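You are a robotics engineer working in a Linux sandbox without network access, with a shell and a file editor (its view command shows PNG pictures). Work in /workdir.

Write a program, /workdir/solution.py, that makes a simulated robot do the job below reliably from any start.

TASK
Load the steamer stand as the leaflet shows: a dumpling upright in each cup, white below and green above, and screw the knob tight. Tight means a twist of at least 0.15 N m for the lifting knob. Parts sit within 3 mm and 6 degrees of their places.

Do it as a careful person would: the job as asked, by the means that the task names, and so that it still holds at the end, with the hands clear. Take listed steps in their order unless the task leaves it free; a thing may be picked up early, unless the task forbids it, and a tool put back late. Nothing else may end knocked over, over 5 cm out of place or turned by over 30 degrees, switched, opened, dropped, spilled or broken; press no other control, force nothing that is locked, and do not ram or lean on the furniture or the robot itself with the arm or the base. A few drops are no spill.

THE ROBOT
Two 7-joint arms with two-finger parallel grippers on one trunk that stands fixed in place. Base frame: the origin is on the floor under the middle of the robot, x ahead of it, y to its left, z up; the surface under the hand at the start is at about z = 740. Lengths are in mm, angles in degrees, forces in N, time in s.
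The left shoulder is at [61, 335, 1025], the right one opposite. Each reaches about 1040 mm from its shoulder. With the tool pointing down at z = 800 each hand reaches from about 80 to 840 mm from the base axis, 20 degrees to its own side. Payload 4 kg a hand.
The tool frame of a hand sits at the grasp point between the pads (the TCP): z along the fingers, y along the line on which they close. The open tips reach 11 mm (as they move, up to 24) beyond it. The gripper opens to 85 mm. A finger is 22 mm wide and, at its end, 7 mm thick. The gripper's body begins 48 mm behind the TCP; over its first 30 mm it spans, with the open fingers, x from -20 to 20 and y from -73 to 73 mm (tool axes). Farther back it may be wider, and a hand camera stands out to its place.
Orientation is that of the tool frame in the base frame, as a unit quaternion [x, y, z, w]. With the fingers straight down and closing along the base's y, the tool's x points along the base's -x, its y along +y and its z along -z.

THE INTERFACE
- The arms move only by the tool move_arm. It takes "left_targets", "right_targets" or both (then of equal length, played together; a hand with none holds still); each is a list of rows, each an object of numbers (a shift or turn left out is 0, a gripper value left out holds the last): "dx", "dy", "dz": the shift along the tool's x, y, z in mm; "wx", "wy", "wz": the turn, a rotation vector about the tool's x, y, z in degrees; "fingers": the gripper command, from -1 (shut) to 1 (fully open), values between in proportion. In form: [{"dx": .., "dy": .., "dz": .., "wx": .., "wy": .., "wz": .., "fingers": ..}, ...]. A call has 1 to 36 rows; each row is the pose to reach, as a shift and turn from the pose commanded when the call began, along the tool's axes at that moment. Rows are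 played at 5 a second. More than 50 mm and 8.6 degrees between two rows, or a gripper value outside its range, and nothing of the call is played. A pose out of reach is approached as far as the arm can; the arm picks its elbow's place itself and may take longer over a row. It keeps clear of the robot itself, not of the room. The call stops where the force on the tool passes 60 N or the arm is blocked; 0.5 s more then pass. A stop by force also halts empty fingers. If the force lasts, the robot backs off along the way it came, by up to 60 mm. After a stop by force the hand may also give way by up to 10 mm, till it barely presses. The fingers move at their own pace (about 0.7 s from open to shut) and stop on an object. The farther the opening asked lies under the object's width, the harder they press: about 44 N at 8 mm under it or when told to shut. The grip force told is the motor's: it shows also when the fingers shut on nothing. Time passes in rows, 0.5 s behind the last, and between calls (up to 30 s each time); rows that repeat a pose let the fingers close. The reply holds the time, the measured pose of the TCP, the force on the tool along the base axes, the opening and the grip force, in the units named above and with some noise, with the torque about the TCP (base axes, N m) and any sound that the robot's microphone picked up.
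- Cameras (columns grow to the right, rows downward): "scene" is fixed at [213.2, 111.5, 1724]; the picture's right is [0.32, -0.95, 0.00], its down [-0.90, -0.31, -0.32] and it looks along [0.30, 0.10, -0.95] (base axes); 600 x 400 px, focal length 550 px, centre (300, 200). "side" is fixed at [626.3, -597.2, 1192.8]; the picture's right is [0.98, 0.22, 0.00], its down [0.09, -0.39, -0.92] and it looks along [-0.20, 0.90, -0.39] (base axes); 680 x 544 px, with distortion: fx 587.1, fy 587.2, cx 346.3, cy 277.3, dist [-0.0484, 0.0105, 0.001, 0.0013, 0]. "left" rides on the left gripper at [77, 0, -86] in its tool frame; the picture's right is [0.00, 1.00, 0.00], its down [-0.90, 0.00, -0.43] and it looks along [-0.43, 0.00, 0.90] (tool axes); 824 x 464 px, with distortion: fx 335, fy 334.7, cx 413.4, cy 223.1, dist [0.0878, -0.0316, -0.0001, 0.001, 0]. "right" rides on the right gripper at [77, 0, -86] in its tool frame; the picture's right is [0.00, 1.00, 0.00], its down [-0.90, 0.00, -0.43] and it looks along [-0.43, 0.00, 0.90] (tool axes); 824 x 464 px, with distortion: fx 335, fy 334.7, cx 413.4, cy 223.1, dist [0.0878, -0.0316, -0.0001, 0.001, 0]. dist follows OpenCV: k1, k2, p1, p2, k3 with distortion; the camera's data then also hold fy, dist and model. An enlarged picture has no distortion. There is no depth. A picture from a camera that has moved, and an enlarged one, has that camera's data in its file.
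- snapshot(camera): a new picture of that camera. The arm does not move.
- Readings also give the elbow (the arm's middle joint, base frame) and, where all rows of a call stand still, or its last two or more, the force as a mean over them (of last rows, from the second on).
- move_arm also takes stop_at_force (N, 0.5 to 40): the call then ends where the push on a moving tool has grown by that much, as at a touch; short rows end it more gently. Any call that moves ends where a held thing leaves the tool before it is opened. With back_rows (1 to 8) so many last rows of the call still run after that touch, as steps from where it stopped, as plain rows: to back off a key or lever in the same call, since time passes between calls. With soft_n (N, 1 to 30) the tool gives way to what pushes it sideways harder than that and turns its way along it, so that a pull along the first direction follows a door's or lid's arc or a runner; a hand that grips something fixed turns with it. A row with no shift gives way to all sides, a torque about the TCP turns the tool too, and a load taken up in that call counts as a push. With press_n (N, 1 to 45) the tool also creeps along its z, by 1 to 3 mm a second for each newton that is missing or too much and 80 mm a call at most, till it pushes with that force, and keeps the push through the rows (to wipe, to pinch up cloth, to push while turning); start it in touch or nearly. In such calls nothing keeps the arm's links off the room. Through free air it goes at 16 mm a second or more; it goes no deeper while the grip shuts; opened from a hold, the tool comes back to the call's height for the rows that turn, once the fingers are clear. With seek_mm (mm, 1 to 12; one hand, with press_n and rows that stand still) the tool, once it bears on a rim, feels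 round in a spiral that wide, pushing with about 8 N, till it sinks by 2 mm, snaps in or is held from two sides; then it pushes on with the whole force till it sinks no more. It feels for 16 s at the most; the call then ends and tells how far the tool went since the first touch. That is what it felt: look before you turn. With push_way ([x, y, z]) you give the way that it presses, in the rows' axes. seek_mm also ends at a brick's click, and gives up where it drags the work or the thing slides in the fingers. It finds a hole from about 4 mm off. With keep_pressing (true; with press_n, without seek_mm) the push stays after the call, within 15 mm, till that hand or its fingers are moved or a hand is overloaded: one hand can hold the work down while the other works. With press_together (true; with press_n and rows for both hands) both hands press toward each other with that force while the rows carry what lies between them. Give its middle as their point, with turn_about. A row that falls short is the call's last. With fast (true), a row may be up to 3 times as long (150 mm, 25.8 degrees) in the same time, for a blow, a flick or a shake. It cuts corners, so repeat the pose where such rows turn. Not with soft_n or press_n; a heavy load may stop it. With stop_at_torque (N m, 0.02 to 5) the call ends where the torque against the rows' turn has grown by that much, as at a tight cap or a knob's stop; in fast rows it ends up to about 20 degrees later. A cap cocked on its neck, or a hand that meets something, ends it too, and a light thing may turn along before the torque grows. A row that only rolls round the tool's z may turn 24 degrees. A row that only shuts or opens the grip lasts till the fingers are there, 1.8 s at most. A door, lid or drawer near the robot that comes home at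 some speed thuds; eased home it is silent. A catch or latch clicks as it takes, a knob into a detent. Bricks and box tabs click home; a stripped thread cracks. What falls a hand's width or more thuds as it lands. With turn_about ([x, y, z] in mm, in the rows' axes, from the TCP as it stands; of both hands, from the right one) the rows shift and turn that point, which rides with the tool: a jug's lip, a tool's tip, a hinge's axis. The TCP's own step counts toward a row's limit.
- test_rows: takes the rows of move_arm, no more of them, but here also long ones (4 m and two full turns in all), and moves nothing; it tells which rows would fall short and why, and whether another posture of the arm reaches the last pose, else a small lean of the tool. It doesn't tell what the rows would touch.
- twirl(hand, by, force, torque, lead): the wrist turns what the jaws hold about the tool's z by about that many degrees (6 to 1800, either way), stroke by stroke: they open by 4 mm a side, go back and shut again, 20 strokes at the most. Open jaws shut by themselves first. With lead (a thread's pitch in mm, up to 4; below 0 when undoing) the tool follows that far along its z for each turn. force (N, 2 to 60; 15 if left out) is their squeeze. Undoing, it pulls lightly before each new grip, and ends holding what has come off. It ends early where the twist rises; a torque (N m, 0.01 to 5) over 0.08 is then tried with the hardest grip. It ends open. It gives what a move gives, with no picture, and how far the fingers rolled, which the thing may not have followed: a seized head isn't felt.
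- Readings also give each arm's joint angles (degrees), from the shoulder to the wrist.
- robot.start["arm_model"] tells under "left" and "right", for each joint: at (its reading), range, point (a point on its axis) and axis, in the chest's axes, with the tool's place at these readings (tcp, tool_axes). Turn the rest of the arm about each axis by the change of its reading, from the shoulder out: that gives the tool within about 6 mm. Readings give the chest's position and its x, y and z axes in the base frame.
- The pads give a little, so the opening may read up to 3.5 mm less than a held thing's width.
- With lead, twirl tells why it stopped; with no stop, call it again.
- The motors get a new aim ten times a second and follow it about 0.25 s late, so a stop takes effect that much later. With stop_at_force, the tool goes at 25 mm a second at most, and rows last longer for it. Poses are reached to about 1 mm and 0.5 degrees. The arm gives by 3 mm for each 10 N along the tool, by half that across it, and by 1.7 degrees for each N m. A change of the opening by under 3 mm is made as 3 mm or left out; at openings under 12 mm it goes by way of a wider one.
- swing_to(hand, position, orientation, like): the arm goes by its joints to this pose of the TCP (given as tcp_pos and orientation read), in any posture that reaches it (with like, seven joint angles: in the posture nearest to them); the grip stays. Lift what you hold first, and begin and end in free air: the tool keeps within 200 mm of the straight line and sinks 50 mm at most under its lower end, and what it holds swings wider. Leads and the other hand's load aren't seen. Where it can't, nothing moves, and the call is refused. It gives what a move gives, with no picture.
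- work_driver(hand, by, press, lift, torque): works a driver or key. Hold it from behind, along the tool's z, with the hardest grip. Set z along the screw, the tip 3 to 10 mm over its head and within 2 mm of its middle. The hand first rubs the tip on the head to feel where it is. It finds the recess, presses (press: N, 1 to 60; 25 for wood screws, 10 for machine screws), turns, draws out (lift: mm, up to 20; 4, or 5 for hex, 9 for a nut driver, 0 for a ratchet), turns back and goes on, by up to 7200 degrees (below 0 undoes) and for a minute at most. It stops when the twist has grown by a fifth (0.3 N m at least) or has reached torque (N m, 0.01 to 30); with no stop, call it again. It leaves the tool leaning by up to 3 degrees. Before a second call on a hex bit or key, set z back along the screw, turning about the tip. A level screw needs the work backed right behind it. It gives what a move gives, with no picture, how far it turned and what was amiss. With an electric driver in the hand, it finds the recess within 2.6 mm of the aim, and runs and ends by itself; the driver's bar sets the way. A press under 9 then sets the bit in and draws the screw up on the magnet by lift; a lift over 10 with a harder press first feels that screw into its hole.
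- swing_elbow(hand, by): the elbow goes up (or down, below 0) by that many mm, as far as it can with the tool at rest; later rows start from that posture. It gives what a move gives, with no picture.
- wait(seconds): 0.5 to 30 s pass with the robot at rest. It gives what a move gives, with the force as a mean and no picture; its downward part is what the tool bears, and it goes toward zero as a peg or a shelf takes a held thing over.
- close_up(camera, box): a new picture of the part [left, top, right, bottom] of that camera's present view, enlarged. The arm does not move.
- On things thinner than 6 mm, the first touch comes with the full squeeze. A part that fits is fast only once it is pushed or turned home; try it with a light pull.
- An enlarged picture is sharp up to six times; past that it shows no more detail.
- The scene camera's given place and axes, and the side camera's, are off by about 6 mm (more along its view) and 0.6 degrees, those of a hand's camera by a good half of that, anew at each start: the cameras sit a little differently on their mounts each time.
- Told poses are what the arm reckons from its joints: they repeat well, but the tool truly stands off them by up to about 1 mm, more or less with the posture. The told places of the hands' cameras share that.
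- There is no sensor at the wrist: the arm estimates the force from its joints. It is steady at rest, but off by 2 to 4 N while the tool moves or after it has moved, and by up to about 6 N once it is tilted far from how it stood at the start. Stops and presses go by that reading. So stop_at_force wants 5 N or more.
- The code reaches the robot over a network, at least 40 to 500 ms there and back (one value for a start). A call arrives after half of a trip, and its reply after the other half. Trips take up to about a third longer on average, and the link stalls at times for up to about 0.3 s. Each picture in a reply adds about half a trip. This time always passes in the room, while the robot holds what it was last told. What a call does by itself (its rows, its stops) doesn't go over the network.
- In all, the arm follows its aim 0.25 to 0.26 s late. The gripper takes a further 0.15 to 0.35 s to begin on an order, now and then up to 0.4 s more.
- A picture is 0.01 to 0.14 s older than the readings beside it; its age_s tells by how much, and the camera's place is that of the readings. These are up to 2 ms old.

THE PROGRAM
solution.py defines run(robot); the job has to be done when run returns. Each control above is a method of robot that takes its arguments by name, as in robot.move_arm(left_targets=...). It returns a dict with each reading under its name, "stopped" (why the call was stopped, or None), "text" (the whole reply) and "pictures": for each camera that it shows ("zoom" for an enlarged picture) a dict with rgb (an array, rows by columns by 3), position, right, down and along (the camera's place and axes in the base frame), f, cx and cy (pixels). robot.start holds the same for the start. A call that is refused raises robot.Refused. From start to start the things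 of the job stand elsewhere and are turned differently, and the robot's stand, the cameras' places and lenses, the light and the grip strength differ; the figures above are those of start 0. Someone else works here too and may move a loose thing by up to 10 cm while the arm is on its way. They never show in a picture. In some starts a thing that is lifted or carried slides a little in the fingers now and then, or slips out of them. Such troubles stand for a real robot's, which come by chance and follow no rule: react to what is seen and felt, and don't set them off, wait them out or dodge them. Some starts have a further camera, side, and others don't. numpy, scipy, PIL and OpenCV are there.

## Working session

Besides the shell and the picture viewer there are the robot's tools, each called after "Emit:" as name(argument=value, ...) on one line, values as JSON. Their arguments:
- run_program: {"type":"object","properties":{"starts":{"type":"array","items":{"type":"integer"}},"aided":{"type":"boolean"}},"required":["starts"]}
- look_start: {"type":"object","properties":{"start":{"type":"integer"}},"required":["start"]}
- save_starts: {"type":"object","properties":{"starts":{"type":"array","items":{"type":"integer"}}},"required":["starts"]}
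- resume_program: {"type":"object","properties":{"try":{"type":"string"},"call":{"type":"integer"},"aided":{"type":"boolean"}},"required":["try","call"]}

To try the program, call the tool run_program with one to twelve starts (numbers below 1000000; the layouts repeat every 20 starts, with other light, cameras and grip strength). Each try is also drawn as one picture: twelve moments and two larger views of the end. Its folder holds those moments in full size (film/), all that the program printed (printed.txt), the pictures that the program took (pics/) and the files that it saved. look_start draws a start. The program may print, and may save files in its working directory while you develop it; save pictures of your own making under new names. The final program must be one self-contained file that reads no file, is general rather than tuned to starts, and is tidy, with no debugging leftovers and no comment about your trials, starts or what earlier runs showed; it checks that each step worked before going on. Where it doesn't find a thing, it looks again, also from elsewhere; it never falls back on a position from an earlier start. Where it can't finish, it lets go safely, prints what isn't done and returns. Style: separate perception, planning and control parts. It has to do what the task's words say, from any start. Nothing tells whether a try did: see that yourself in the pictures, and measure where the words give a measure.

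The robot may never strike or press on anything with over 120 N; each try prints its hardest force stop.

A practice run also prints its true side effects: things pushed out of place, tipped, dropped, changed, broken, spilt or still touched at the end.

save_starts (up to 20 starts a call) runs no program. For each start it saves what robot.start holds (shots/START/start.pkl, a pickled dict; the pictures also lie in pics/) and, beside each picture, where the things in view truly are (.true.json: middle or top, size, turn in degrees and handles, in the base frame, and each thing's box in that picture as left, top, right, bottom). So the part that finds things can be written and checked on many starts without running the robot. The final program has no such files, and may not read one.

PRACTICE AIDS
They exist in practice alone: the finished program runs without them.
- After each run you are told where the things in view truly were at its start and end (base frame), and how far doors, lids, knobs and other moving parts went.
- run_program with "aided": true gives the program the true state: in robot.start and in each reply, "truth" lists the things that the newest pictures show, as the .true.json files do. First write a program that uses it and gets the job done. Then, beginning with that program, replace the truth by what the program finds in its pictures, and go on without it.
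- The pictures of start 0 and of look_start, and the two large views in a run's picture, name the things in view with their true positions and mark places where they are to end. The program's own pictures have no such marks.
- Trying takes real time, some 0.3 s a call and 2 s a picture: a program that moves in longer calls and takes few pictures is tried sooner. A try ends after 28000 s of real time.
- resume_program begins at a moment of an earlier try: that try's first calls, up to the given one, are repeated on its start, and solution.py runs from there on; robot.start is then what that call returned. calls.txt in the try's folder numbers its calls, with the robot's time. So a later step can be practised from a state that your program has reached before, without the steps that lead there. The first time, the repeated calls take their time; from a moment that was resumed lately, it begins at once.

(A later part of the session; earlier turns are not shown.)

View /workdir/runs/002_start0/pics/001_zoom.png

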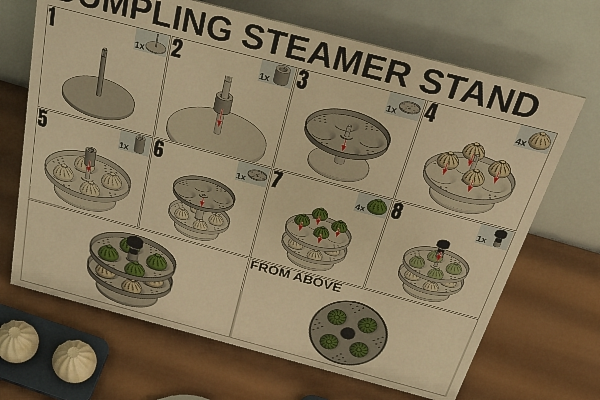

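View /workdir/runs/002_start0/pics/002_zoom.png

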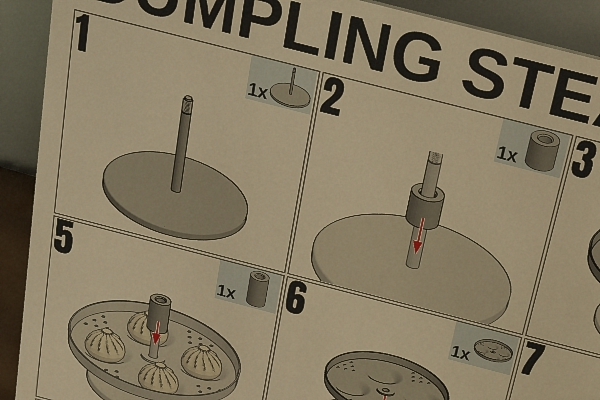

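View /workdir/runs/002_start0/pics/003_zoom.png

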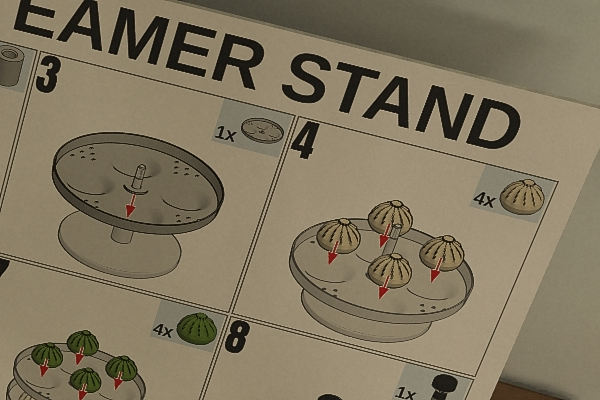

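View /workdir/runs/002_start0/pics/004_zoom.png

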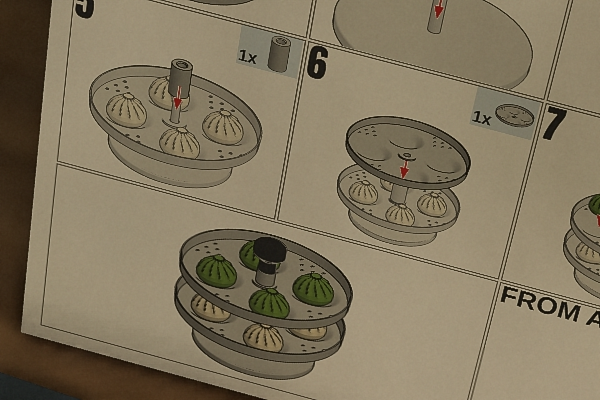

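View /workdir/runs/002_start0/pics/005_zoom.png

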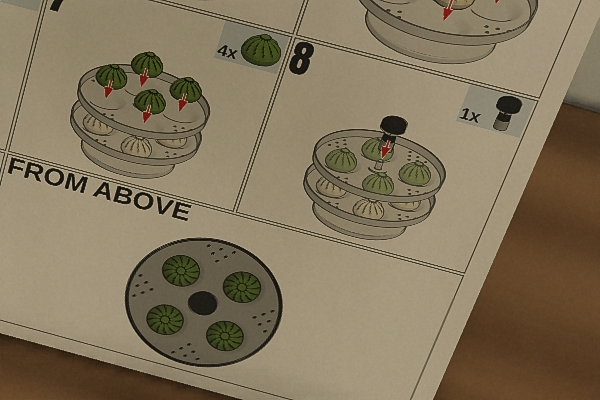

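View /workdir/runs/002_start0/pics/006_zoom.png

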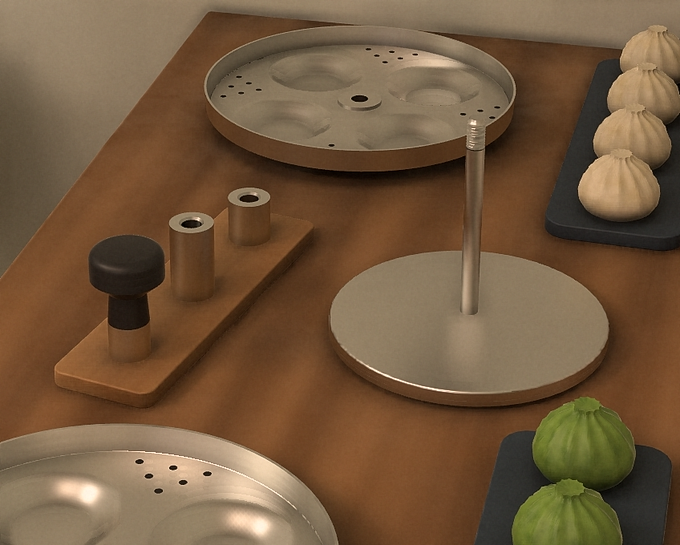

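View /workdir/runs/002_start0/pics/007_zoom.png

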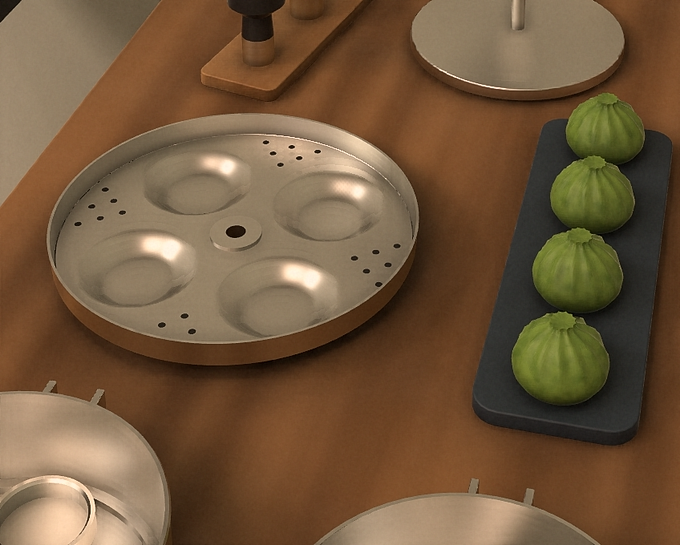

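View /workdir/runs/002_start0/film.png

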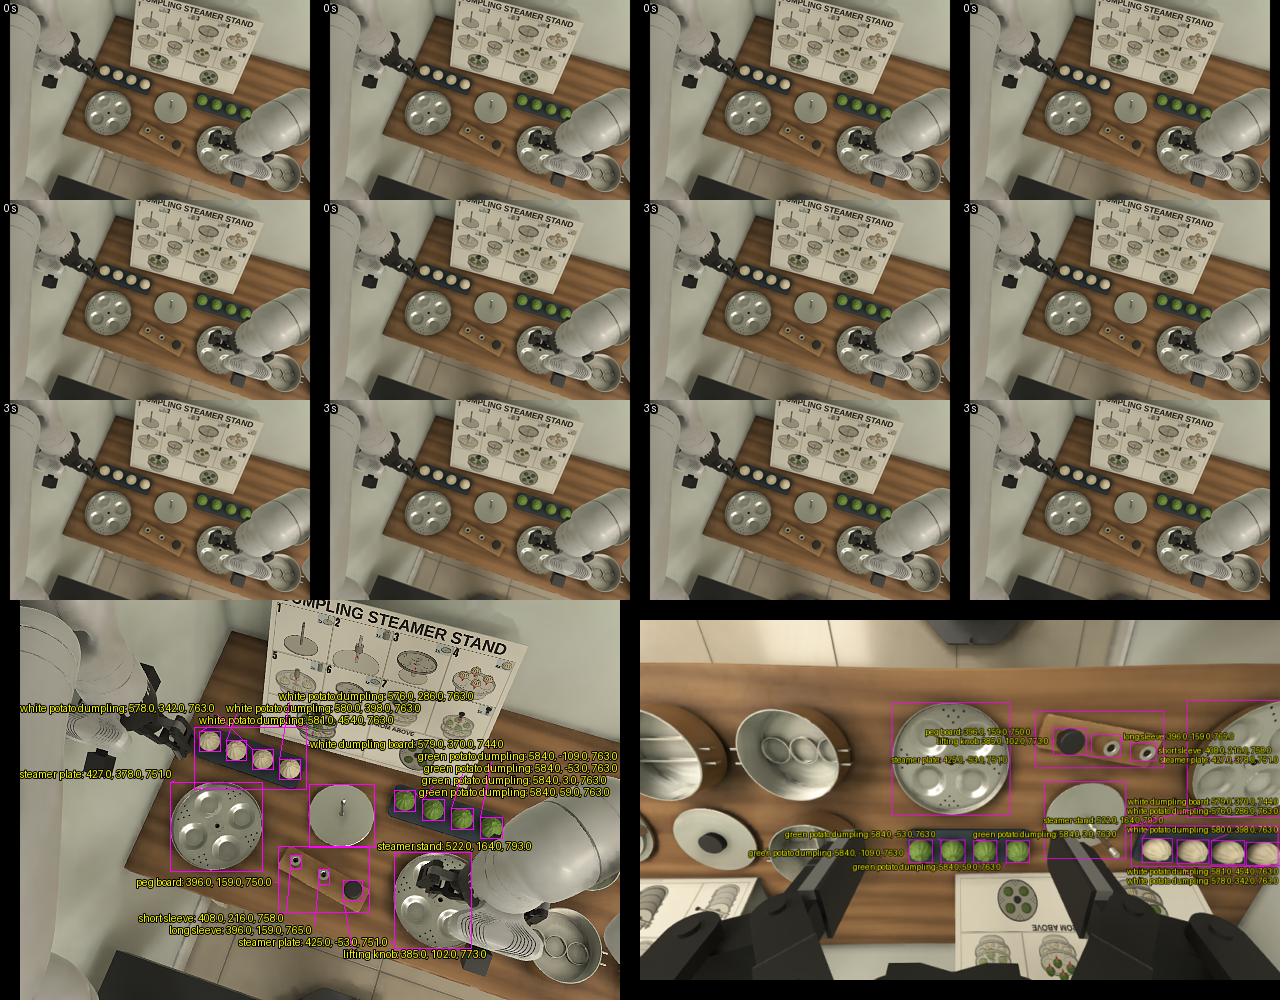

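```bash
cd /workdir; cat > lib_dev.py <<'E'
import pickle, json, glob, numpy as np
def load(s):
    return pickle.load(open(f'/workdir/shots/{s}/start.pkl','rb'))
def truth(s):
    out={}
    for f in glob.glob(f'/workdir/shots/{s}/pics/*.true.json'):
        for t in json.load(open(f))['things']:
            out[(t['name'],tuple(t['centre']))]=t
    return list(out.values())
E
python3 - <<'E'
from lib_dev import *
for s in range(20):
    d=load(s)
    print('START',s,list(d['pictures']),d['left_tcp_pos'],d['right_tcp_pos'],d['chest position'], d['left_orientation'], d['right_orientation'])
    for t in sorted(truth(s),key=lambda t:t['name']):
        if 'dumpling' in t['name'] and 'board' not in t['name']: continue
        print('   ',t['name'],t['centre'],t['size'],t['yaw'],t['foot_top_z'])
    for c in ('white','green'):
        print('   ',c,[(t['centre'][:2]) for t in truth(s) if t['name']==c+' potato dumpling'], set(tuple(t['size']) for t in truth(s) if t['name']==c+' potato dumpling'))
E
```

```text
START 0 ['scene', 'right', 'left', 'side'] [450.7, 435.9, 1034.3] [374.1, -39.6, 1036.3] [-0.0, 0.0, 1024.8] [0.0, 1.0, 0.0, 0.0] [0.0, 1.0, 0.0, 0.0]
    lifting knob [385.0, 102.0, 773.0] [32.0, 32.0, 50.0] -101.0 [748.0, 798.0]
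    long sleeve [396.0, 159.0, 765.0] [19.0, 19.0, 35.0] -101.0 [748.0, 783.0]
    peg board [396.0, 159.0, 750.0] [170.0, 48.0, 20.0] -101.0 [740.0, 760.0]
    short sleeve [408.0, 216.0, 758.0] [19.0, 19.0, 21.0] -101.0 [748.0, 769.0]
    steamer plate [427.0, 378.0, 751.0] [168.0, 168.0, 21.0] -93.0 [740.0, 761.0]
    steamer plate [425.0, -53.0, 751.0] [168.0, 168.0, 21.0] -93.0 [740.0, 761.0]
    steamer stand [522.0, 164.0, 793.0] [124.0, 124.0, 106.0] -86.0 [740.0, 846.0]
    white dumpling board [579.0, 370.0, 744.0] [216.0, 68.0, 8.0] -92.0 [740.0, 748.0]
    white [[581.0, 454.0], [580.0, 398.0], [578.0, 342.0], [576.0, 286.0]] {(39.0, 39.0, 30.0)}
    green [[584.0, 59.0], [584.0, 3.0], [584.0, -53.0], [584.0, -109.0]] {(39.0, 39.0, 30.0)}
START 1 ['scene', 'right', 'left', 'side'] [435.0, 451.4, 1105.3] [512.5, -475.3, 1030.5] [0.0, -0.1, 1024.7] [0.0, 1.0, 0.0, 0.0] [0.001, 1.0, 0.0, 0.0]
    carrying handle [410.0, -541.0, 786.0] [156.0, 28.0, 53.0] -90.0 [760.0, 813.0]
    lifting knob [366.0, 194.0, 773.0] [32.0, 32.0, 50.0] -83.0 [748.0, 798.0]
    long sleeve [359.0, 252.0, 765.0] [19.0, 19.0, 35.0] -83.0 [748.0, 783.0]
    short sleeve [352.0, 309.0, 758.0] [19.0, 19.0, 21.0] -83.0 [748.0, 769.0]
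    steamer plate [443.0, 500.0, 751.0] [168.0, 168.0, 21.0] -87.0 [740.0, 761.0]
    steamer plate [422.0, 54.0, 751.0] [168.0, 168.0, 21.0] -86.0 [740.0, 761.0]
    steamer stand [502.0, 265.0, 793.0] [124.0, 124.0, 106.0] -92.0 [740.0, 846.0]
    tiffin carrier [545.0, -520.0, 827.0] [144.0, 144.0, 174.0] -90.0 [740.0, 914.0]
    white [[584.0, 539.0], [584.0, 483.0], [584.0, 427.0], [584.0, 371.0]] {(39.0, 39.0, 30.0)}
    green [[584.0, 159.0], [584.0, 103.0], [584.0, 47.0], [584.0, -9.0]] {(39.0, 39.0, 30.0)}
START 2 ['scene', 'right', 'left', 'side'] [458.1, 427.8, 1075.5] [375.9, 10.3, 1047.2] [-0.0, 0.1, 1025.0] [0.0, 1.0, 0.0, 0.0] [0.0, 1.0, 0.0, 0.0]
    green dumpling board [469.0, -2.0, 744.0] [216.0, 68.0, 8.0] -90.0 [740.0, 748.0]
    lifting knob [301.0, 174.0, 773.0] [32.0, 32.0, 50.0] -80.0 [748.0, 798.0]
    long sleeve [291.0, 231.0, 765.0] [19.0, 19.0, 35.0] -80.0 [748.0, 783.0]
    short sleeve [281.0, 288.0, 758.0] [19.0, 19.0, 21.0] -80.0 [748.0, 769.0]
    steamer plate [311.0, 441.0, 751.0] [168.0, 168.0, 21.0] -86.0 [740.0, 761.0]
    steamer plate [312.0, 21.0, 751.0] [168.0, 168.0, 21.0] -96.0 [740.0, 761.0]
    steamer stand [443.0, 217.0, 793.0] [124.0, 124.0, 106.0] -90.0 [740.0, 846.0]
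    white dumpling board [465.0, 410.0, 744.0] [216.0, 68.0, 8.0] -89.0 [740.0, 748.0]
    white [[464.0, 494.0], [465.0, 438.0], [466.0, 382.0], [466.0, 326.0]] {(39.0, 39.0, 30.0)}
    green [[469.0, 82.0], [469.0, 26.0], [469.0, -30.0], [469.0, -86.0]] {(39.0, 39.0, 30.0)}
START 3 ['scene', 'right', 'left', 'side'] [485.1, 397.7, 1090.8] [375.5, -18.7, 1110.2] [0.1, -0.2, 1024.8] [0.0, 1.0, 0.0, 0.001] [0.0, 1.0, 0.0, 0.0]
    green dumpling board [537.0, -28.0, 744.0] [216.0, 68.0, 8.0] -92.0 [740.0, 748.0]
    lifting knob [323.0, 106.0, 773.0] [32.0, 32.0, 50.0] -77.0 [748.0, 798.0]
    long sleeve [310.0, 163.0, 765.0] [19.0, 19.0, 35.0] -77.0 [748.0, 783.0]
    short sleeve [298.0, 219.0, 758.0] [19.0, 19.0, 21.0] -77.0 [748.0, 769.0]
    steamer plate [351.0, 404.0, 751.0] [168.0, 168.0, 21.0] -90.0 [740.0, 761.0]
    steamer plate [370.0, -68.0, 751.0] [168.0, 168.0, 21.0] -95.0 [740.0, 761.0]
    steamer stand [506.0, 166.0, 793.0] [124.0, 124.0, 106.0] -92.0 [740.0, 846.0]
    white dumpling board [538.0, 369.0, 744.0] [216.0, 68.0, 8.0] -86.0 [740.0, 748.0]
    white [[532.0, 453.0], [536.0, 397.0], [540.0, 341.0], [544.0, 285.0]] {(39.0, 39.0, 30.0)}
    green [[540.0, 56.0], [538.0, 0.0], [536.0, -55.0], [535.0, -111.0]] {(39.0, 39.0, 30.0)}
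START 4 ['scene', 'right', 'left', 'side'] [448.3, 438.2, 1126.2] [376.1, -12.8, 1079.9] [0.1, 0.2, 1024.9] [0.0, 1.0, 0.0, 0.0] [0.0, 1.0, 0.0, 0.0]
    green dumpling board [572.0, -66.0, 744.0] [216.0, 68.0, 8.0] -99.0 [740.0, 748.0]
    lifting knob [350.0, 43.0, 773.0] [32.0, 32.0, 50.0] -95.0 [748.0, 798.0]
    long sleeve [356.0, 100.0, 765.0] [19.0, 19.0, 35.0] -95.0 [748.0, 783.0]
    peg board [356.0, 100.0, 750.0] [170.0, 48.0, 20.0] -95.0 [740.0, 760.0]
    short sleeve [361.0, 158.0, 758.0] [19.0, 19.0, 21.0] -95.0 [748.0, 769.0]
    steamer plate [411.0, 391.0, 751.0] [168.0, 168.0, 21.0] -103.0 [740.0, 761.0]
    steamer plate [400.0, -91.0, 751.0] [168.0, 168.0, 21.0] -90.0 [740.0, 761.0]
    steamer stand [535.0, 165.0, 793.0] [124.0, 124.0, 106.0] -90.0 [740.0, 846.0]
    white [[573.0, 470.0], [573.0, 414.0], [572.0, 358.0], [572.0, 302.0]] {(39.0, 39.0, 30.0)}
    green [[585.0, 17.0], [577.0, -38.0], [568.0, -94.0], [559.0, -149.0]] {(39.0, 39.0, 30.0)}
START 5 ['scene', 'right', 'left', 'side'] [469.0, 415.8, 1009.4] [376.3, 7.8, 991.3] [-0.0, -0.0, 1024.8] [0.0, 1.0, 0.0, -0.001] [0.002, 1.0, 0.0, -0.001]
    green dumpling board [484.0, -25.0, 744.0] [216.0, 68.0, 8.0] -90.0 [740.0, 748.0]
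    lifting knob [248.0, 118.0, 773.0] [32.0, 32.0, 50.0] -89.0 [748.0, 798.0]
    long sleeve [248.0, 176.0, 765.0] [19.0, 19.0, 35.0] -89.0 [748.0, 783.0]
    short sleeve [247.0, 234.0, 758.0] [19.0, 19.0, 21.0] -89.0 [748.0, 769.0]
    steamer plate [323.0, 385.0, 751.0] [168.0, 168.0, 21.0] 83.0 [740.0, 761.0]
    steamer plate [322.0, -59.0, 751.0] [168.0, 168.0, 21.0] -165.0 [740.0, 761.0]
    steamer stand [408.0, 161.0, 793.0] [124.0, 124.0, 106.0] 88.0 [740.0, 846.0]
    white dumpling board [484.0, 355.0, 744.0] [216.0, 68.0, 8.0] -90.0 [740.0, 748.0]
    white [[484.0, 439.0], [484.0, 383.0], [484.0, 327.0], [484.0, 271.0]] {(39.0, 39.0, 30.0)}
    green [[484.0, 59.0], [484.0, 3.0], [484.0, -53.0], [484.0, -109.0]] {(39.0, 39.0, 30.0)}
START 6 ['scene', 'right', 'left', 'side'] [450.4, 367.4, 1130.5] [372.3, -48.0, 1118.1] [0.0, 0.1, 1024.7] [0.001, 1.0, 0.001, 0.001] [0.001, 1.0, 0.001, -0.002]
    green dumpling board [534.0, -25.0, 744.0] [216.0, 68.0, 8.0] -90.0 [740.0, 748.0]
    lifting knob [378.0, 109.0, 773.0] [32.0, 32.0, 50.0] -91.0 [748.0, 798.0]
    long sleeve [379.0, 167.0, 765.0] [19.0, 19.0, 35.0] -91.0 [748.0, 783.0]
    short sleeve [380.0, 225.0, 758.0] [19.0, 19.0, 21.0] -91.0 [748.0, 769.0]
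    steamer plate [369.0, 398.0, 751.0] [168.0, 168.0, 21.0] -94.0 [740.0, 761.0]
    steamer plate [395.0, -56.0, 751.0] [168.0, 168.0, 21.0] -91.0 [740.0, 761.0]
    steamer stand [488.0, 165.0, 793.0] [124.0, 124.0, 106.0] -91.0 [740.0, 846.0]
    white dumpling board [518.0, 388.0, 744.0] [216.0, 68.0, 8.0] -90.0 [740.0, 748.0]
    white [[518.0, 472.0], [518.0, 416.0], [519.0, 360.0], [519.0, 304.0]] {(39.0, 39.0, 30.0)}
    green [[534.0, 59.0], [534.0, 3.0], [534.0, -53.0], [534.0, -109.0]] {(39.0, 39.0, 30.0)}
START 7 ['scene', 'right', 'left', 'side'] [414.5, 470.5, 1115.3] [376.2, 9.2, 1043.2] [0.0, -0.0, 1024.8] [-0.001, 1.0, 0.0, 0.0] [0.0, 1.0, 0.001, 0.0]
    green dumpling board [581.0, 49.0, 744.0] [216.0, 68.0, 8.0] -94.0 [740.0, 748.0]
    lifting knob [396.0, 198.0, 773.0] [32.0, 32.0, 50.0] -84.0 [748.0, 798.0]
    long sleeve [389.0, 256.0, 765.0] [19.0, 19.0, 35.0] -84.0 [748.0, 783.0]
    short sleeve [383.0, 314.0, 758.0] [19.0, 19.0, 21.0] -84.0 [748.0, 769.0]
    steamer plate [416.0, 451.0, 751.0] [168.0, 168.0, 21.0] -92.0 [740.0, 761.0]
    steamer plate [430.0, 47.0, 751.0] [168.0, 168.0, 21.0] -89.0 [740.0, 761.0]
    steamer stand [565.0, 265.0, 793.0] [124.0, 124.0, 106.0] -92.0 [740.0, 846.0]
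    three well tin [410.0, -165.0, 764.0] [150.0, 123.0, 48.0] -90.0 [740.0, 788.0]
    white [[583.0, 560.0], [580.0, 504.0], [577.0, 448.0], [574.0, 392.0]] {(39.0, 39.0, 30.0)}
    green [[587.0, 133.0], [583.0, 77.0], [579.0, 21.0], [574.0, -35.0]] {(39.0, 39.0, 30.0)}
START 8 ['scene', 'right', 'left', 'side'] [449.9, 304.4, 1073.9] [451.1, -88.6, 1068.1] [0.1, -0.2, 1024.8] [-0.001, 1.0, 0.0, 0.0] [0.0, 1.0, 0.0, 0.0]
    green dumpling board [574.0, -74.0, 744.0] [216.0, 68.0, 8.0] -88.0 [740.0, 748.0]
    lifting knob [415.0, 124.0, 773.0] [32.0, 32.0, 50.0] -63.0 [748.0, 798.0]
    long sleeve [389.0, 176.0, 765.0] [19.0, 19.0, 35.0] -63.0 [748.0, 783.0]
    short sleeve [363.0, 228.0, 758.0] [19.0, 19.0, 21.0] -63.0 [748.0, 769.0]
    steamer plate [428.0, 367.0, 751.0] [168.0, 168.0, 21.0] -90.0 [740.0, 761.0]
    steamer plate [425.0, -47.0, 751.0] [168.0, 168.0, 21.0] -83.0 [740.0, 761.0]
    steamer stand [535.0, 165.0, 793.0] [124.0, 124.0, 106.0] -90.0 [740.0, 846.0]
    white dumpling board [576.0, 359.0, 744.0] [216.0, 68.0, 8.0] -88.0 [740.0, 748.0]
    white [[573.0, 443.0], [575.0, 387.0], [577.0, 331.0], [579.0, 275.0]] {(39.0, 39.0, 30.0)}
    green [[571.0, 10.0], [573.0, -46.0], [575.0, -102.0], [577.0, -158.0]] {(39.0, 39.0, 30.0)}
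START 9 ['scene', 'right', 'left', 'side'] [496.2, 346.4, 1068.4] [453.0, -78.3, 1042.1] [-0.1, 0.1, 1024.9] [0.001, 1.0, -0.001, -0.001] [-0.001, 1.0, 0.0, 0.0]
    green dumpling board [584.0, -25.0, 744.0] [216.0, 68.0, 8.0] -90.0 [740.0, 748.0]
    lifting knob [415.0, 109.0, 773.0] [32.0, 32.0, 50.0] -72.0 [748.0, 798.0]
    long sleeve [397.0, 165.0, 765.0] [19.0, 19.0, 35.0] -72.0 [748.0, 783.0]
    short sleeve [379.0, 220.0, 758.0] [19.0, 19.0, 21.0] -72.0 [748.0, 769.0]
    steamer plate [404.0, 379.0, 751.0] [168.0, 168.0, 21.0] -89.0 [740.0, 761.0]
    steamer plate [411.0, -73.0, 751.0] [168.0, 168.0, 21.0] -84.0 [740.0, 761.0]
    steamer stand [535.0, 165.0, 793.0] [124.0, 124.0, 106.0] -90.0 [740.0, 846.0]
    white dumpling board [574.0, 383.0, 744.0] [216.0, 68.0, 8.0] -95.0 [740.0, 748.0]
    white [[581.0, 467.0], [576.0, 411.0], [571.0, 355.0], [566.0, 299.0]] {(39.0, 39.0, 30.0)}
    green [[584.0, 59.0], [584.0, 3.0], [584.0, -53.0], [584.0, -109.0]] {(39.0, 39.0, 30.0)}
START 10 ['scene', 'right', 'left', 'side'] [518.0, 408.0, 1114.7] [373.6, -44.8, 1043.0] [0.0, -0.2, 1024.7] [0.0, 1.0, 0.0, 0.001] [0.0, 1.0, 0.0, 0.0]
    green dumpling board [484.0, -25.0, 744.0] [216.0, 68.0, 8.0] -90.0 [740.0, 748.0]
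    lifting knob [284.0, 154.0, 773.0] [32.0, 32.0, 50.0] -96.0 [748.0, 798.0]
    long sleeve [291.0, 212.0, 765.0] [19.0, 19.0, 35.0] -96.0 [748.0, 783.0]
    short sleeve [297.0, 269.0, 758.0] [19.0, 19.0, 21.0] -96.0 [748.0, 769.0]
    steamer plate [327.0, 425.0, 751.0] [168.0, 168.0, 21.0] 70.0 [740.0, 761.0]
    steamer plate [329.0, -62.0, 751.0] [168.0, 168.0, 21.0] -101.0 [740.0, 761.0]
    steamer stand [435.0, 165.0, 793.0] [124.0, 124.0, 106.0] -90.0 [740.0, 846.0]
    three well tin [310.0, -265.0, 764.0] [150.0, 123.0, 48.0] -90.0 [740.0, 788.0]
    white [[484.0, 439.0], [484.0, 383.0], [484.0, 327.0], [484.0, 271.0]] {(39.0, 39.0, 30.0)}
    green [[484.0, 59.0], [484.0, 3.0], [484.0, -53.0], [484.0, -109.0]] {(39.0, 39.0, 30.0)}
START 11 ['scene', 'right', 'left', 'side'] [495.7, 383.4, 1063.9] [529.8, -122.9, 1029.7] [-0.0, 0.2, 1024.7] [0.0, 1.0, 0.0, 0.0] [0.0, 1.0, 0.001, 0.0]
    green dumpling board [603.0, -64.0, 744.0] [216.0, 68.0, 8.0] -91.0 [740.0, 748.0]
    lifting knob [415.0, 114.0, 773.0] [32.0, 32.0, 50.0] -90.0 [748.0, 798.0]
    long sleeve [415.0, 172.0, 765.0] [19.0, 19.0, 35.0] -90.0 [748.0, 783.0]
    quartered tin [575.0, -275.0, 764.0] [150.0, 123.0, 48.0] -90.0 [740.0, 788.0]
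    short sleeve [415.0, 230.0, 758.0] [19.0, 19.0, 21.0] -90.0 [748.0, 769.0]
    steamer plate [418.0, 405.0, 751.0] [168.0, 168.0, 21.0] -96.0 [740.0, 761.0]
    steamer plate [447.0, -75.0, 751.0] [168.0, 168.0, 21.0] -99.0 [740.0, 761.0]
    steamer stand [535.0, 165.0, 793.0] [124.0, 124.0, 106.0] -90.0 [740.0, 846.0]
    white [[583.0, 455.0], [583.0, 399.0], [583.0, 343.0], [582.0, 287.0]] {(39.0, 39.0, 30.0)}
    green [[604.0, 20.0], [603.0, -36.0], [602.0, -92.0], [602.0, -148.0]] {(39.0, 39.0, 30.0)}
START 12 ['scene', 'right', 'left', 'side'] [448.1, 307.4, 1108.6] [484.2, -543.3, 1028.8] [0.1, -0.1, 1025.1] [0.0, 1.0, 0.0, 0.0] [0.0, 1.0, -0.001, 0.0]
    carrying handle [410.0, -641.0, 786.0] [156.0, 28.0, 53.0] -90.0 [760.0, 813.0]
    lifting knob [427.0, 121.0, 773.0] [32.0, 32.0, 50.0] -88.0 [748.0, 798.0]
    long sleeve [425.0, 179.0, 765.0] [19.0, 19.0, 35.0] -88.0 [748.0, 783.0]
    short sleeve [423.0, 237.0, 758.0] [19.0, 19.0, 21.0] -88.0 [748.0, 769.0]
    steamer plate [405.0, 395.0, 751.0] [168.0, 168.0, 21.0] -90.0 [740.0, 761.0]
    steamer plate [415.0, -86.0, 751.0] [168.0, 168.0, 21.0] -92.0 [740.0, 761.0]
    steamer stand [535.0, 165.0, 793.0] [124.0, 124.0, 106.0] -90.0 [740.0, 846.0]
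    tiffin carrier [545.0, -620.0, 827.0] [144.0, 144.0, 174.0] -90.0 [740.0, 914.0]
    white [[578.0, 457.0], [576.0, 401.0], [573.0, 345.0], [571.0, 289.0]] {(39.0, 39.0, 30.0)}
    green [[574.0, 47.0], [577.0, -9.0], [580.0, -65.0], [583.0, -121.0]] {(39.0, 39.0, 30.0)}
START 13 ['scene', 'right', 'left', 'side'] [438.4, 321.0, 1117.5] [376.7, 4.4, 1060.2] [-0.0, 0.2, 1024.8] [-0.001, 1.0, 0.0, 0.001] [0.0, 1.0, 0.002, 0.001]
    green dumpling board [483.0, -65.0, 744.0] [216.0, 68.0, 8.0] -93.0 [740.0, 748.0]
    lifting knob [280.0, 93.0, 773.0] [32.0, 32.0, 50.0] -86.0 [748.0, 798.0]
    long sleeve [276.0, 151.0, 765.0] [19.0, 19.0, 35.0] -86.0 [748.0, 783.0]
    peg board [276.0, 151.0, 750.0] [170.0, 48.0, 20.0] -86.0 [740.0, 760.0]
    short sleeve [272.0, 209.0, 758.0] [19.0, 19.0, 21.0] -86.0 [748.0, 769.0]
    steamer plate [335.0, 393.0, 751.0] [168.0, 168.0, 21.0] -88.0 [740.0, 761.0]
    steamer plate [328.0, -49.0, 751.0] [168.0, 168.0, 21.0] -100.0 [740.0, 761.0]
    steamer stand [427.0, 162.0, 793.0] [124.0, 124.0, 106.0] -91.0 [740.0, 846.0]
    white [[484.0, 439.0], [484.0, 383.0], [484.0, 327.0], [484.0, 271.0]] {(39.0, 39.0, 30.0)}
    green [[487.0, 19.0], [485.0, -37.0], [482.0, -93.0], [480.0, -149.0]] {(39.0, 39.0, 30.0)}
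START 14 ['scene', 'right', 'left', 'side'] [331.9, 506.4, 1112.9] [374.9, 27.8, 1054.1] [-0.2, 0.1, 1024.7] [0.001, 1.0, 0.001, 0.0] [0.0, 1.0, -0.001, 0.0]
    green dumpling board [484.0, 73.0, 744.0] [216.0, 68.0, 8.0] -84.0 [740.0, 748.0]
    lifting knob [268.0, 218.0, 773.0] [32.0, 32.0, 50.0] -88.0 [748.0, 798.0]
    long sleeve [266.0, 276.0, 765.0] [19.0, 19.0, 35.0] -88.0 [748.0, 783.0]
    short sleeve [264.0, 334.0, 758.0] [19.0, 19.0, 21.0] -88.0 [748.0, 769.0]
    steamer plate [322.0, 478.0, 751.0] [168.0, 168.0, 21.0] 95.0 [740.0, 761.0]
    steamer plate [331.0, 70.0, 751.0] [168.0, 168.0, 21.0] -85.0 [740.0, 761.0]
    steamer stand [412.0, 263.0, 793.0] [124.0, 124.0, 106.0] -89.0 [740.0, 846.0]
    three well tin [310.0, -165.0, 764.0] [150.0, 123.0, 48.0] -90.0 [740.0, 788.0]
    white [[490.0, 551.0], [489.0, 495.0], [488.0, 439.0], [487.0, 383.0]] {(39.0, 39.0, 30.0)}
    green [[476.0, 157.0], [481.0, 101.0], [487.0, 45.0], [492.0, -10.0]] {(39.0, 39.0, 30.0)}
START 15 ['scene', 'right', 'left', 'side'] [418.4, 430.1, 1070.3] [375.6, -11.5, 1056.1] [-0.0, 0.0, 1024.8] [-0.001, 1.0, 0.0, 0.0] [-0.001, 1.0, 0.0, 0.0]
    green dumpling board [484.0, -25.0, 744.0] [216.0, 68.0, 8.0] -90.0 [740.0, 748.0]
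    lifting knob [252.0, 93.0, 773.0] [32.0, 32.0, 50.0] -93.0 [748.0, 798.0]
    long sleeve [255.0, 151.0, 765.0] [19.0, 19.0, 35.0] -93.0 [748.0, 783.0]
    short sleeve [258.0, 208.0, 758.0] [19.0, 19.0, 21.0] -93.0 [748.0, 769.0]
    steamer plate [336.0, 352.0, 751.0] [168.0, 168.0, 21.0] -93.0 [740.0, 761.0]
    steamer plate [333.0, -50.0, 751.0] [168.0, 168.0, 21.0] -91.0 [740.0, 761.0]
    steamer stand [423.0, 163.0, 793.0] [124.0, 124.0, 106.0] -91.0 [740.0, 846.0]
    white dumpling board [484.0, 355.0, 744.0] [216.0, 68.0, 8.0] -90.0 [740.0, 748.0]
    white [[484.0, 439.0], [484.0, 383.0], [484.0, 327.0], [484.0, 271.0]] {(39.0, 39.0, 30.0)}
    green [[484.0, 59.0], [484.0, 3.0], [484.0, -53.0], [484.0, -109.0]] {(39.0, 39.0, 30.0)}
START 16 ['scene', 'right', 'left', 'side'] [457.6, 428.9, 1070.7] [374.5, -38.9, 1045.8] [-0.1, -0.1, 1024.7] [0.0, 1.0, 0.0, 0.0] [0.001, 1.0, 0.001, 0.001]
    green dumpling board [492.0, -23.0, 744.0] [216.0, 68.0, 8.0] -86.0 [740.0, 748.0]
    lifting knob [281.0, 103.0, 773.0] [32.0, 32.0, 50.0] -95.0 [748.0, 798.0]
    long sleeve [286.0, 161.0, 765.0] [19.0, 19.0, 35.0] -95.0 [748.0, 783.0]
    short sleeve [291.0, 219.0, 758.0] [19.0, 19.0, 21.0] -95.0 [748.0, 769.0]
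    steamer plate [319.0, 391.0, 751.0] [168.0, 168.0, 21.0] 103.0 [740.0, 761.0]
    steamer plate [334.0, -76.0, 751.0] [168.0, 168.0, 21.0] -91.0 [740.0, 761.0]
    steamer stand [435.0, 165.0, 793.0] [124.0, 124.0, 106.0] -90.0 [740.0, 846.0]
    white dumpling board [495.0, 380.0, 744.0] [216.0, 68.0, 8.0] -87.0 [740.0, 748.0]
    white [[491.0, 464.0], [493.0, 408.0], [496.0, 352.0], [498.0, 296.0]] {(39.0, 39.0, 30.0)}
    green [[485.0, 61.0], [489.0, 5.0], [494.0, -51.0], [498.0, -107.0]] {(39.0, 39.0, 30.0)}
START 17 ['scene', 'right', 'left', 'side'] [447.1, 439.7, 1075.9] [373.9, -41.4, 1057.8] [-0.1, -0.0, 1024.7] [0.0, 1.0, 0.0, 0.0] [0.0, 1.0, 0.0, 0.0]
    green dumpling board [530.0, -42.0, 744.0] [216.0, 68.0, 8.0] -98.0 [740.0, 748.0]
    lifting knob [334.0, 100.0, 773.0] [32.0, 32.0, 50.0] -105.0 [748.0, 798.0]
    long sleeve [349.0, 156.0, 765.0] [19.0, 19.0, 35.0] -105.0 [748.0, 783.0]
    short sleeve [365.0, 212.0, 758.0] [19.0, 19.0, 21.0] -105.0 [748.0, 769.0]
    steamer plate [357.0, 388.0, 751.0] [168.0, 168.0, 21.0] -86.0 [740.0, 761.0]
    steamer plate [371.0, -49.0, 751.0] [168.0, 168.0, 21.0] -95.0 [740.0, 761.0]
    steamer stand [485.0, 165.0, 793.0] [124.0, 124.0, 106.0] -90.0 [740.0, 846.0]
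    white dumpling board [529.0, 356.0, 744.0] [216.0, 68.0, 8.0] -89.0 [740.0, 748.0]
    white [[527.0, 440.0], [528.0, 384.0], [529.0, 328.0], [530.0, 272.0]] {(39.0, 39.0, 30.0)}
    green [[541.0, 41.0], [533.0, -14.0], [526.0, -70.0], [519.0, -125.0]] {(39.0, 39.0, 30.0)}
START 18 ['scene', 'right', 'left', 'side'] [497.3, 381.9, 1119.7] [537.8, -77.4, 1024.8] [0.0, 0.0, 1024.8] [0.0, 1.0, 0.0, 0.001] [0.0, 1.0, 0.0, 0.0]
    green dumpling board [584.0, -25.0, 744.0] [216.0, 68.0, 8.0] -90.0 [740.0, 748.0]
    lifting knob [407.0, 117.0, 773.0] [32.0, 32.0, 50.0] -90.0 [748.0, 798.0]
    long sleeve [406.0, 175.0, 765.0] [19.0, 19.0, 35.0] -90.0 [748.0, 783.0]
    quartered tin [575.0, -275.0, 764.0] [150.0, 123.0, 48.0] -90.0 [740.0, 788.0]
    short sleeve [406.0, 233.0, 758.0] [19.0, 19.0, 21.0] -90.0 [748.0, 769.0]
    steamer plate [430.0, 400.0, 751.0] [168.0, 168.0, 21.0] 26.0 [740.0, 761.0]
    steamer plate [428.0, -43.0, 751.0] [168.0, 168.0, 21.0] 174.0 [740.0, 761.0]
    steamer stand [529.0, 166.0, 793.0] [124.0, 124.0, 106.0] -87.0 [740.0, 846.0]
    white [[584.0, 439.0], [584.0, 383.0], [584.0, 327.0], [584.0, 271.0]] {(39.0, 39.0, 30.0)}
    green [[584.0, 59.0], [584.0, 3.0], [584.0, -53.0], [584.0, -109.0]] {(39.0, 39.0, 30.0)}
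START 19 ['scene', 'right', 'left', 'side'] [379.1, 389.5, 1039.7] [376.0, -21.8, 1110.7] [0.1, -0.1, 1024.7] [0.001, 1.0, 0.0, 0.0] [0.0, 1.0, 0.001, 0.001]
    lifting knob [267.0, 113.0, 773.0] [32.0, 32.0, 50.0] -111.0 [748.0, 798.0]
    long sleeve [287.0, 168.0, 765.0] [19.0, 19.0, 35.0] -111.0 [748.0, 783.0]
    peg board [287.0, 168.0, 750.0] [170.0, 48.0, 20.0] -111.0 [740.0, 760.0]
    short sleeve [308.0, 222.0, 758.0] [19.0, 19.0, 21.0] -111.0 [748.0, 769.0]
    steamer plate [335.0, 404.0, 751.0] [168.0, 168.0, 21.0] -91.0 [740.0, 761.0]
    steamer plate [332.0, -30.0, 751.0] [168.0, 168.0, 21.0] -87.0 [740.0, 761.0]
    steamer stand [435.0, 165.0, 793.0] [124.0, 124.0, 106.0] -90.0 [740.0, 846.0]
    white dumpling board [484.0, 355.0, 744.0] [216.0, 68.0, 8.0] -90.0 [740.0, 748.0]
    white [[484.0, 439.0], [484.0, 383.0], [484.0, 327.0], [484.0, 271.0]] {(39.0, 39.0, 30.0)}
    green [[484.0, 51.0], [483.0, -5.0], [482.0, -61.0], [481.0, -117.0]] {(39.0, 39.0, 30.0)}
```

```bash
cd /workdir; python3 - <<'E'
from lib_dev import *
import cv2
ims=[load(s)['pictures']['scene']['rgb'] for s in range(20)]
print([i.shape for i in ims])
for k in range(2):
    rows=[]
    sub=ims[k*10:k*10+10]+[ims[0]*0]*2
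    for r in range(4):
        rows.append(np.hstack([cv2.putText(cv2.resize(sub[r*3+c],(600,400)).copy(),str(k*10+r*3+c),(5,30),0,1,(255,0,0),2) for c in range(3)]))
    cv2.imwrite(f'pics/scenes{k}.png',np.vstack(rows)[:,:,::-1])
d=load(0); print(d['arm_model'])
E
```

```text
[(400, 600, 3), (400, 600, 3), (400, 600, 3), (400, 600, 3), (400, 600, 3), (400, 600, 3), (400, 600, 3), (400, 600, 3), (400, 600, 3), (400, 600, 3), (400, 600, 3), (400, 600, 3), (400, 600, 3), (400, 600, 3), (400, 600, 3), (400, 600, 3), (400, 600, 3), (400, 600, 3), (400, 600, 3), (400, 600, 3)]
{'left': {'at': [8.95, 15.05, 31.66, 93.06, -8.13, 74.2, -155.95], 'range': [[-175.0, 175.0], [-126.0, 126.0], [-175.0, 175.0], [2.0, 145.0], [-175.0, 175.0], [-117.0, 117.0], [-175.0, 175.0]], 'point': [[60.0, 330.0, -128.4], [60.8, 335.3, 0.0], [115.8, 333.1, 203.2], [172.1, 318.7, 405.5], [357.6, 394.6, 347.8], [450.7, 436.0, 319.0], [450.8, 435.9, 151.5]], 'axis': [[0.0, 0.0, -1.0], [0.1556, 0.9878, 0.0], [0.2565, -0.0404, 0.9657], [-0.3683, 0.9197, 0.1363], [0.8786, 0.3922, -0.2723], [-0.4076, 0.9132, 0.0002], [-0.0002, 0.0002, -1.0]], 'slides': [False, False, False, False, False, False, False], 'tcp': [450.7, 435.9, 9.5], 'tool_axes': [[-1.0, 0.0, 0.0002], [0.0, 1.0, 0.0002], [-0.0002, 0.0002, -1.0]]}, 'right': {'at': [37.76, 17.43, -6.53, 87.6, 1.99, 75.09, 135.47], 'range': [[-175.0, 175.0], [-126.0, 126.0], [-175.0, 175.0], [2.0, 145.0], [-175.0, 175.0], [-117.0, 117.0], [-175.0, 175.0]], 'point': [[60.0, -330.0, -128.4], [63.3, -334.2, 0.0], [117.0, -300.7, 200.7], [162.4, -257.5, 401.7], [301.6, -111.7, 348.2], [374.5, -39.8, 320.9], [374.3, -39.7, 153.5]], 'axis': [[0.0, 0.0, 1.0], [-0.6124, 0.7906, 0.0], [-0.2369, -0.1835, -0.9541], [-0.6942, 0.7189, 0.0341], [-0.689, -0.6775, 0.2575], [-0.7011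, 0.7131, 0.0005], [0.0004, -0.0002, 1.0]], 'slides': [False, False, False, False, False, False, False], 'tcp': [374.2, -39.6, 11.4], 'tool_axes': [[-1.0, 0.0004, 0.0004], [0.0004, 1.0, 0.0002], [-0.0004, 0.0002, -1.0]]}}
```

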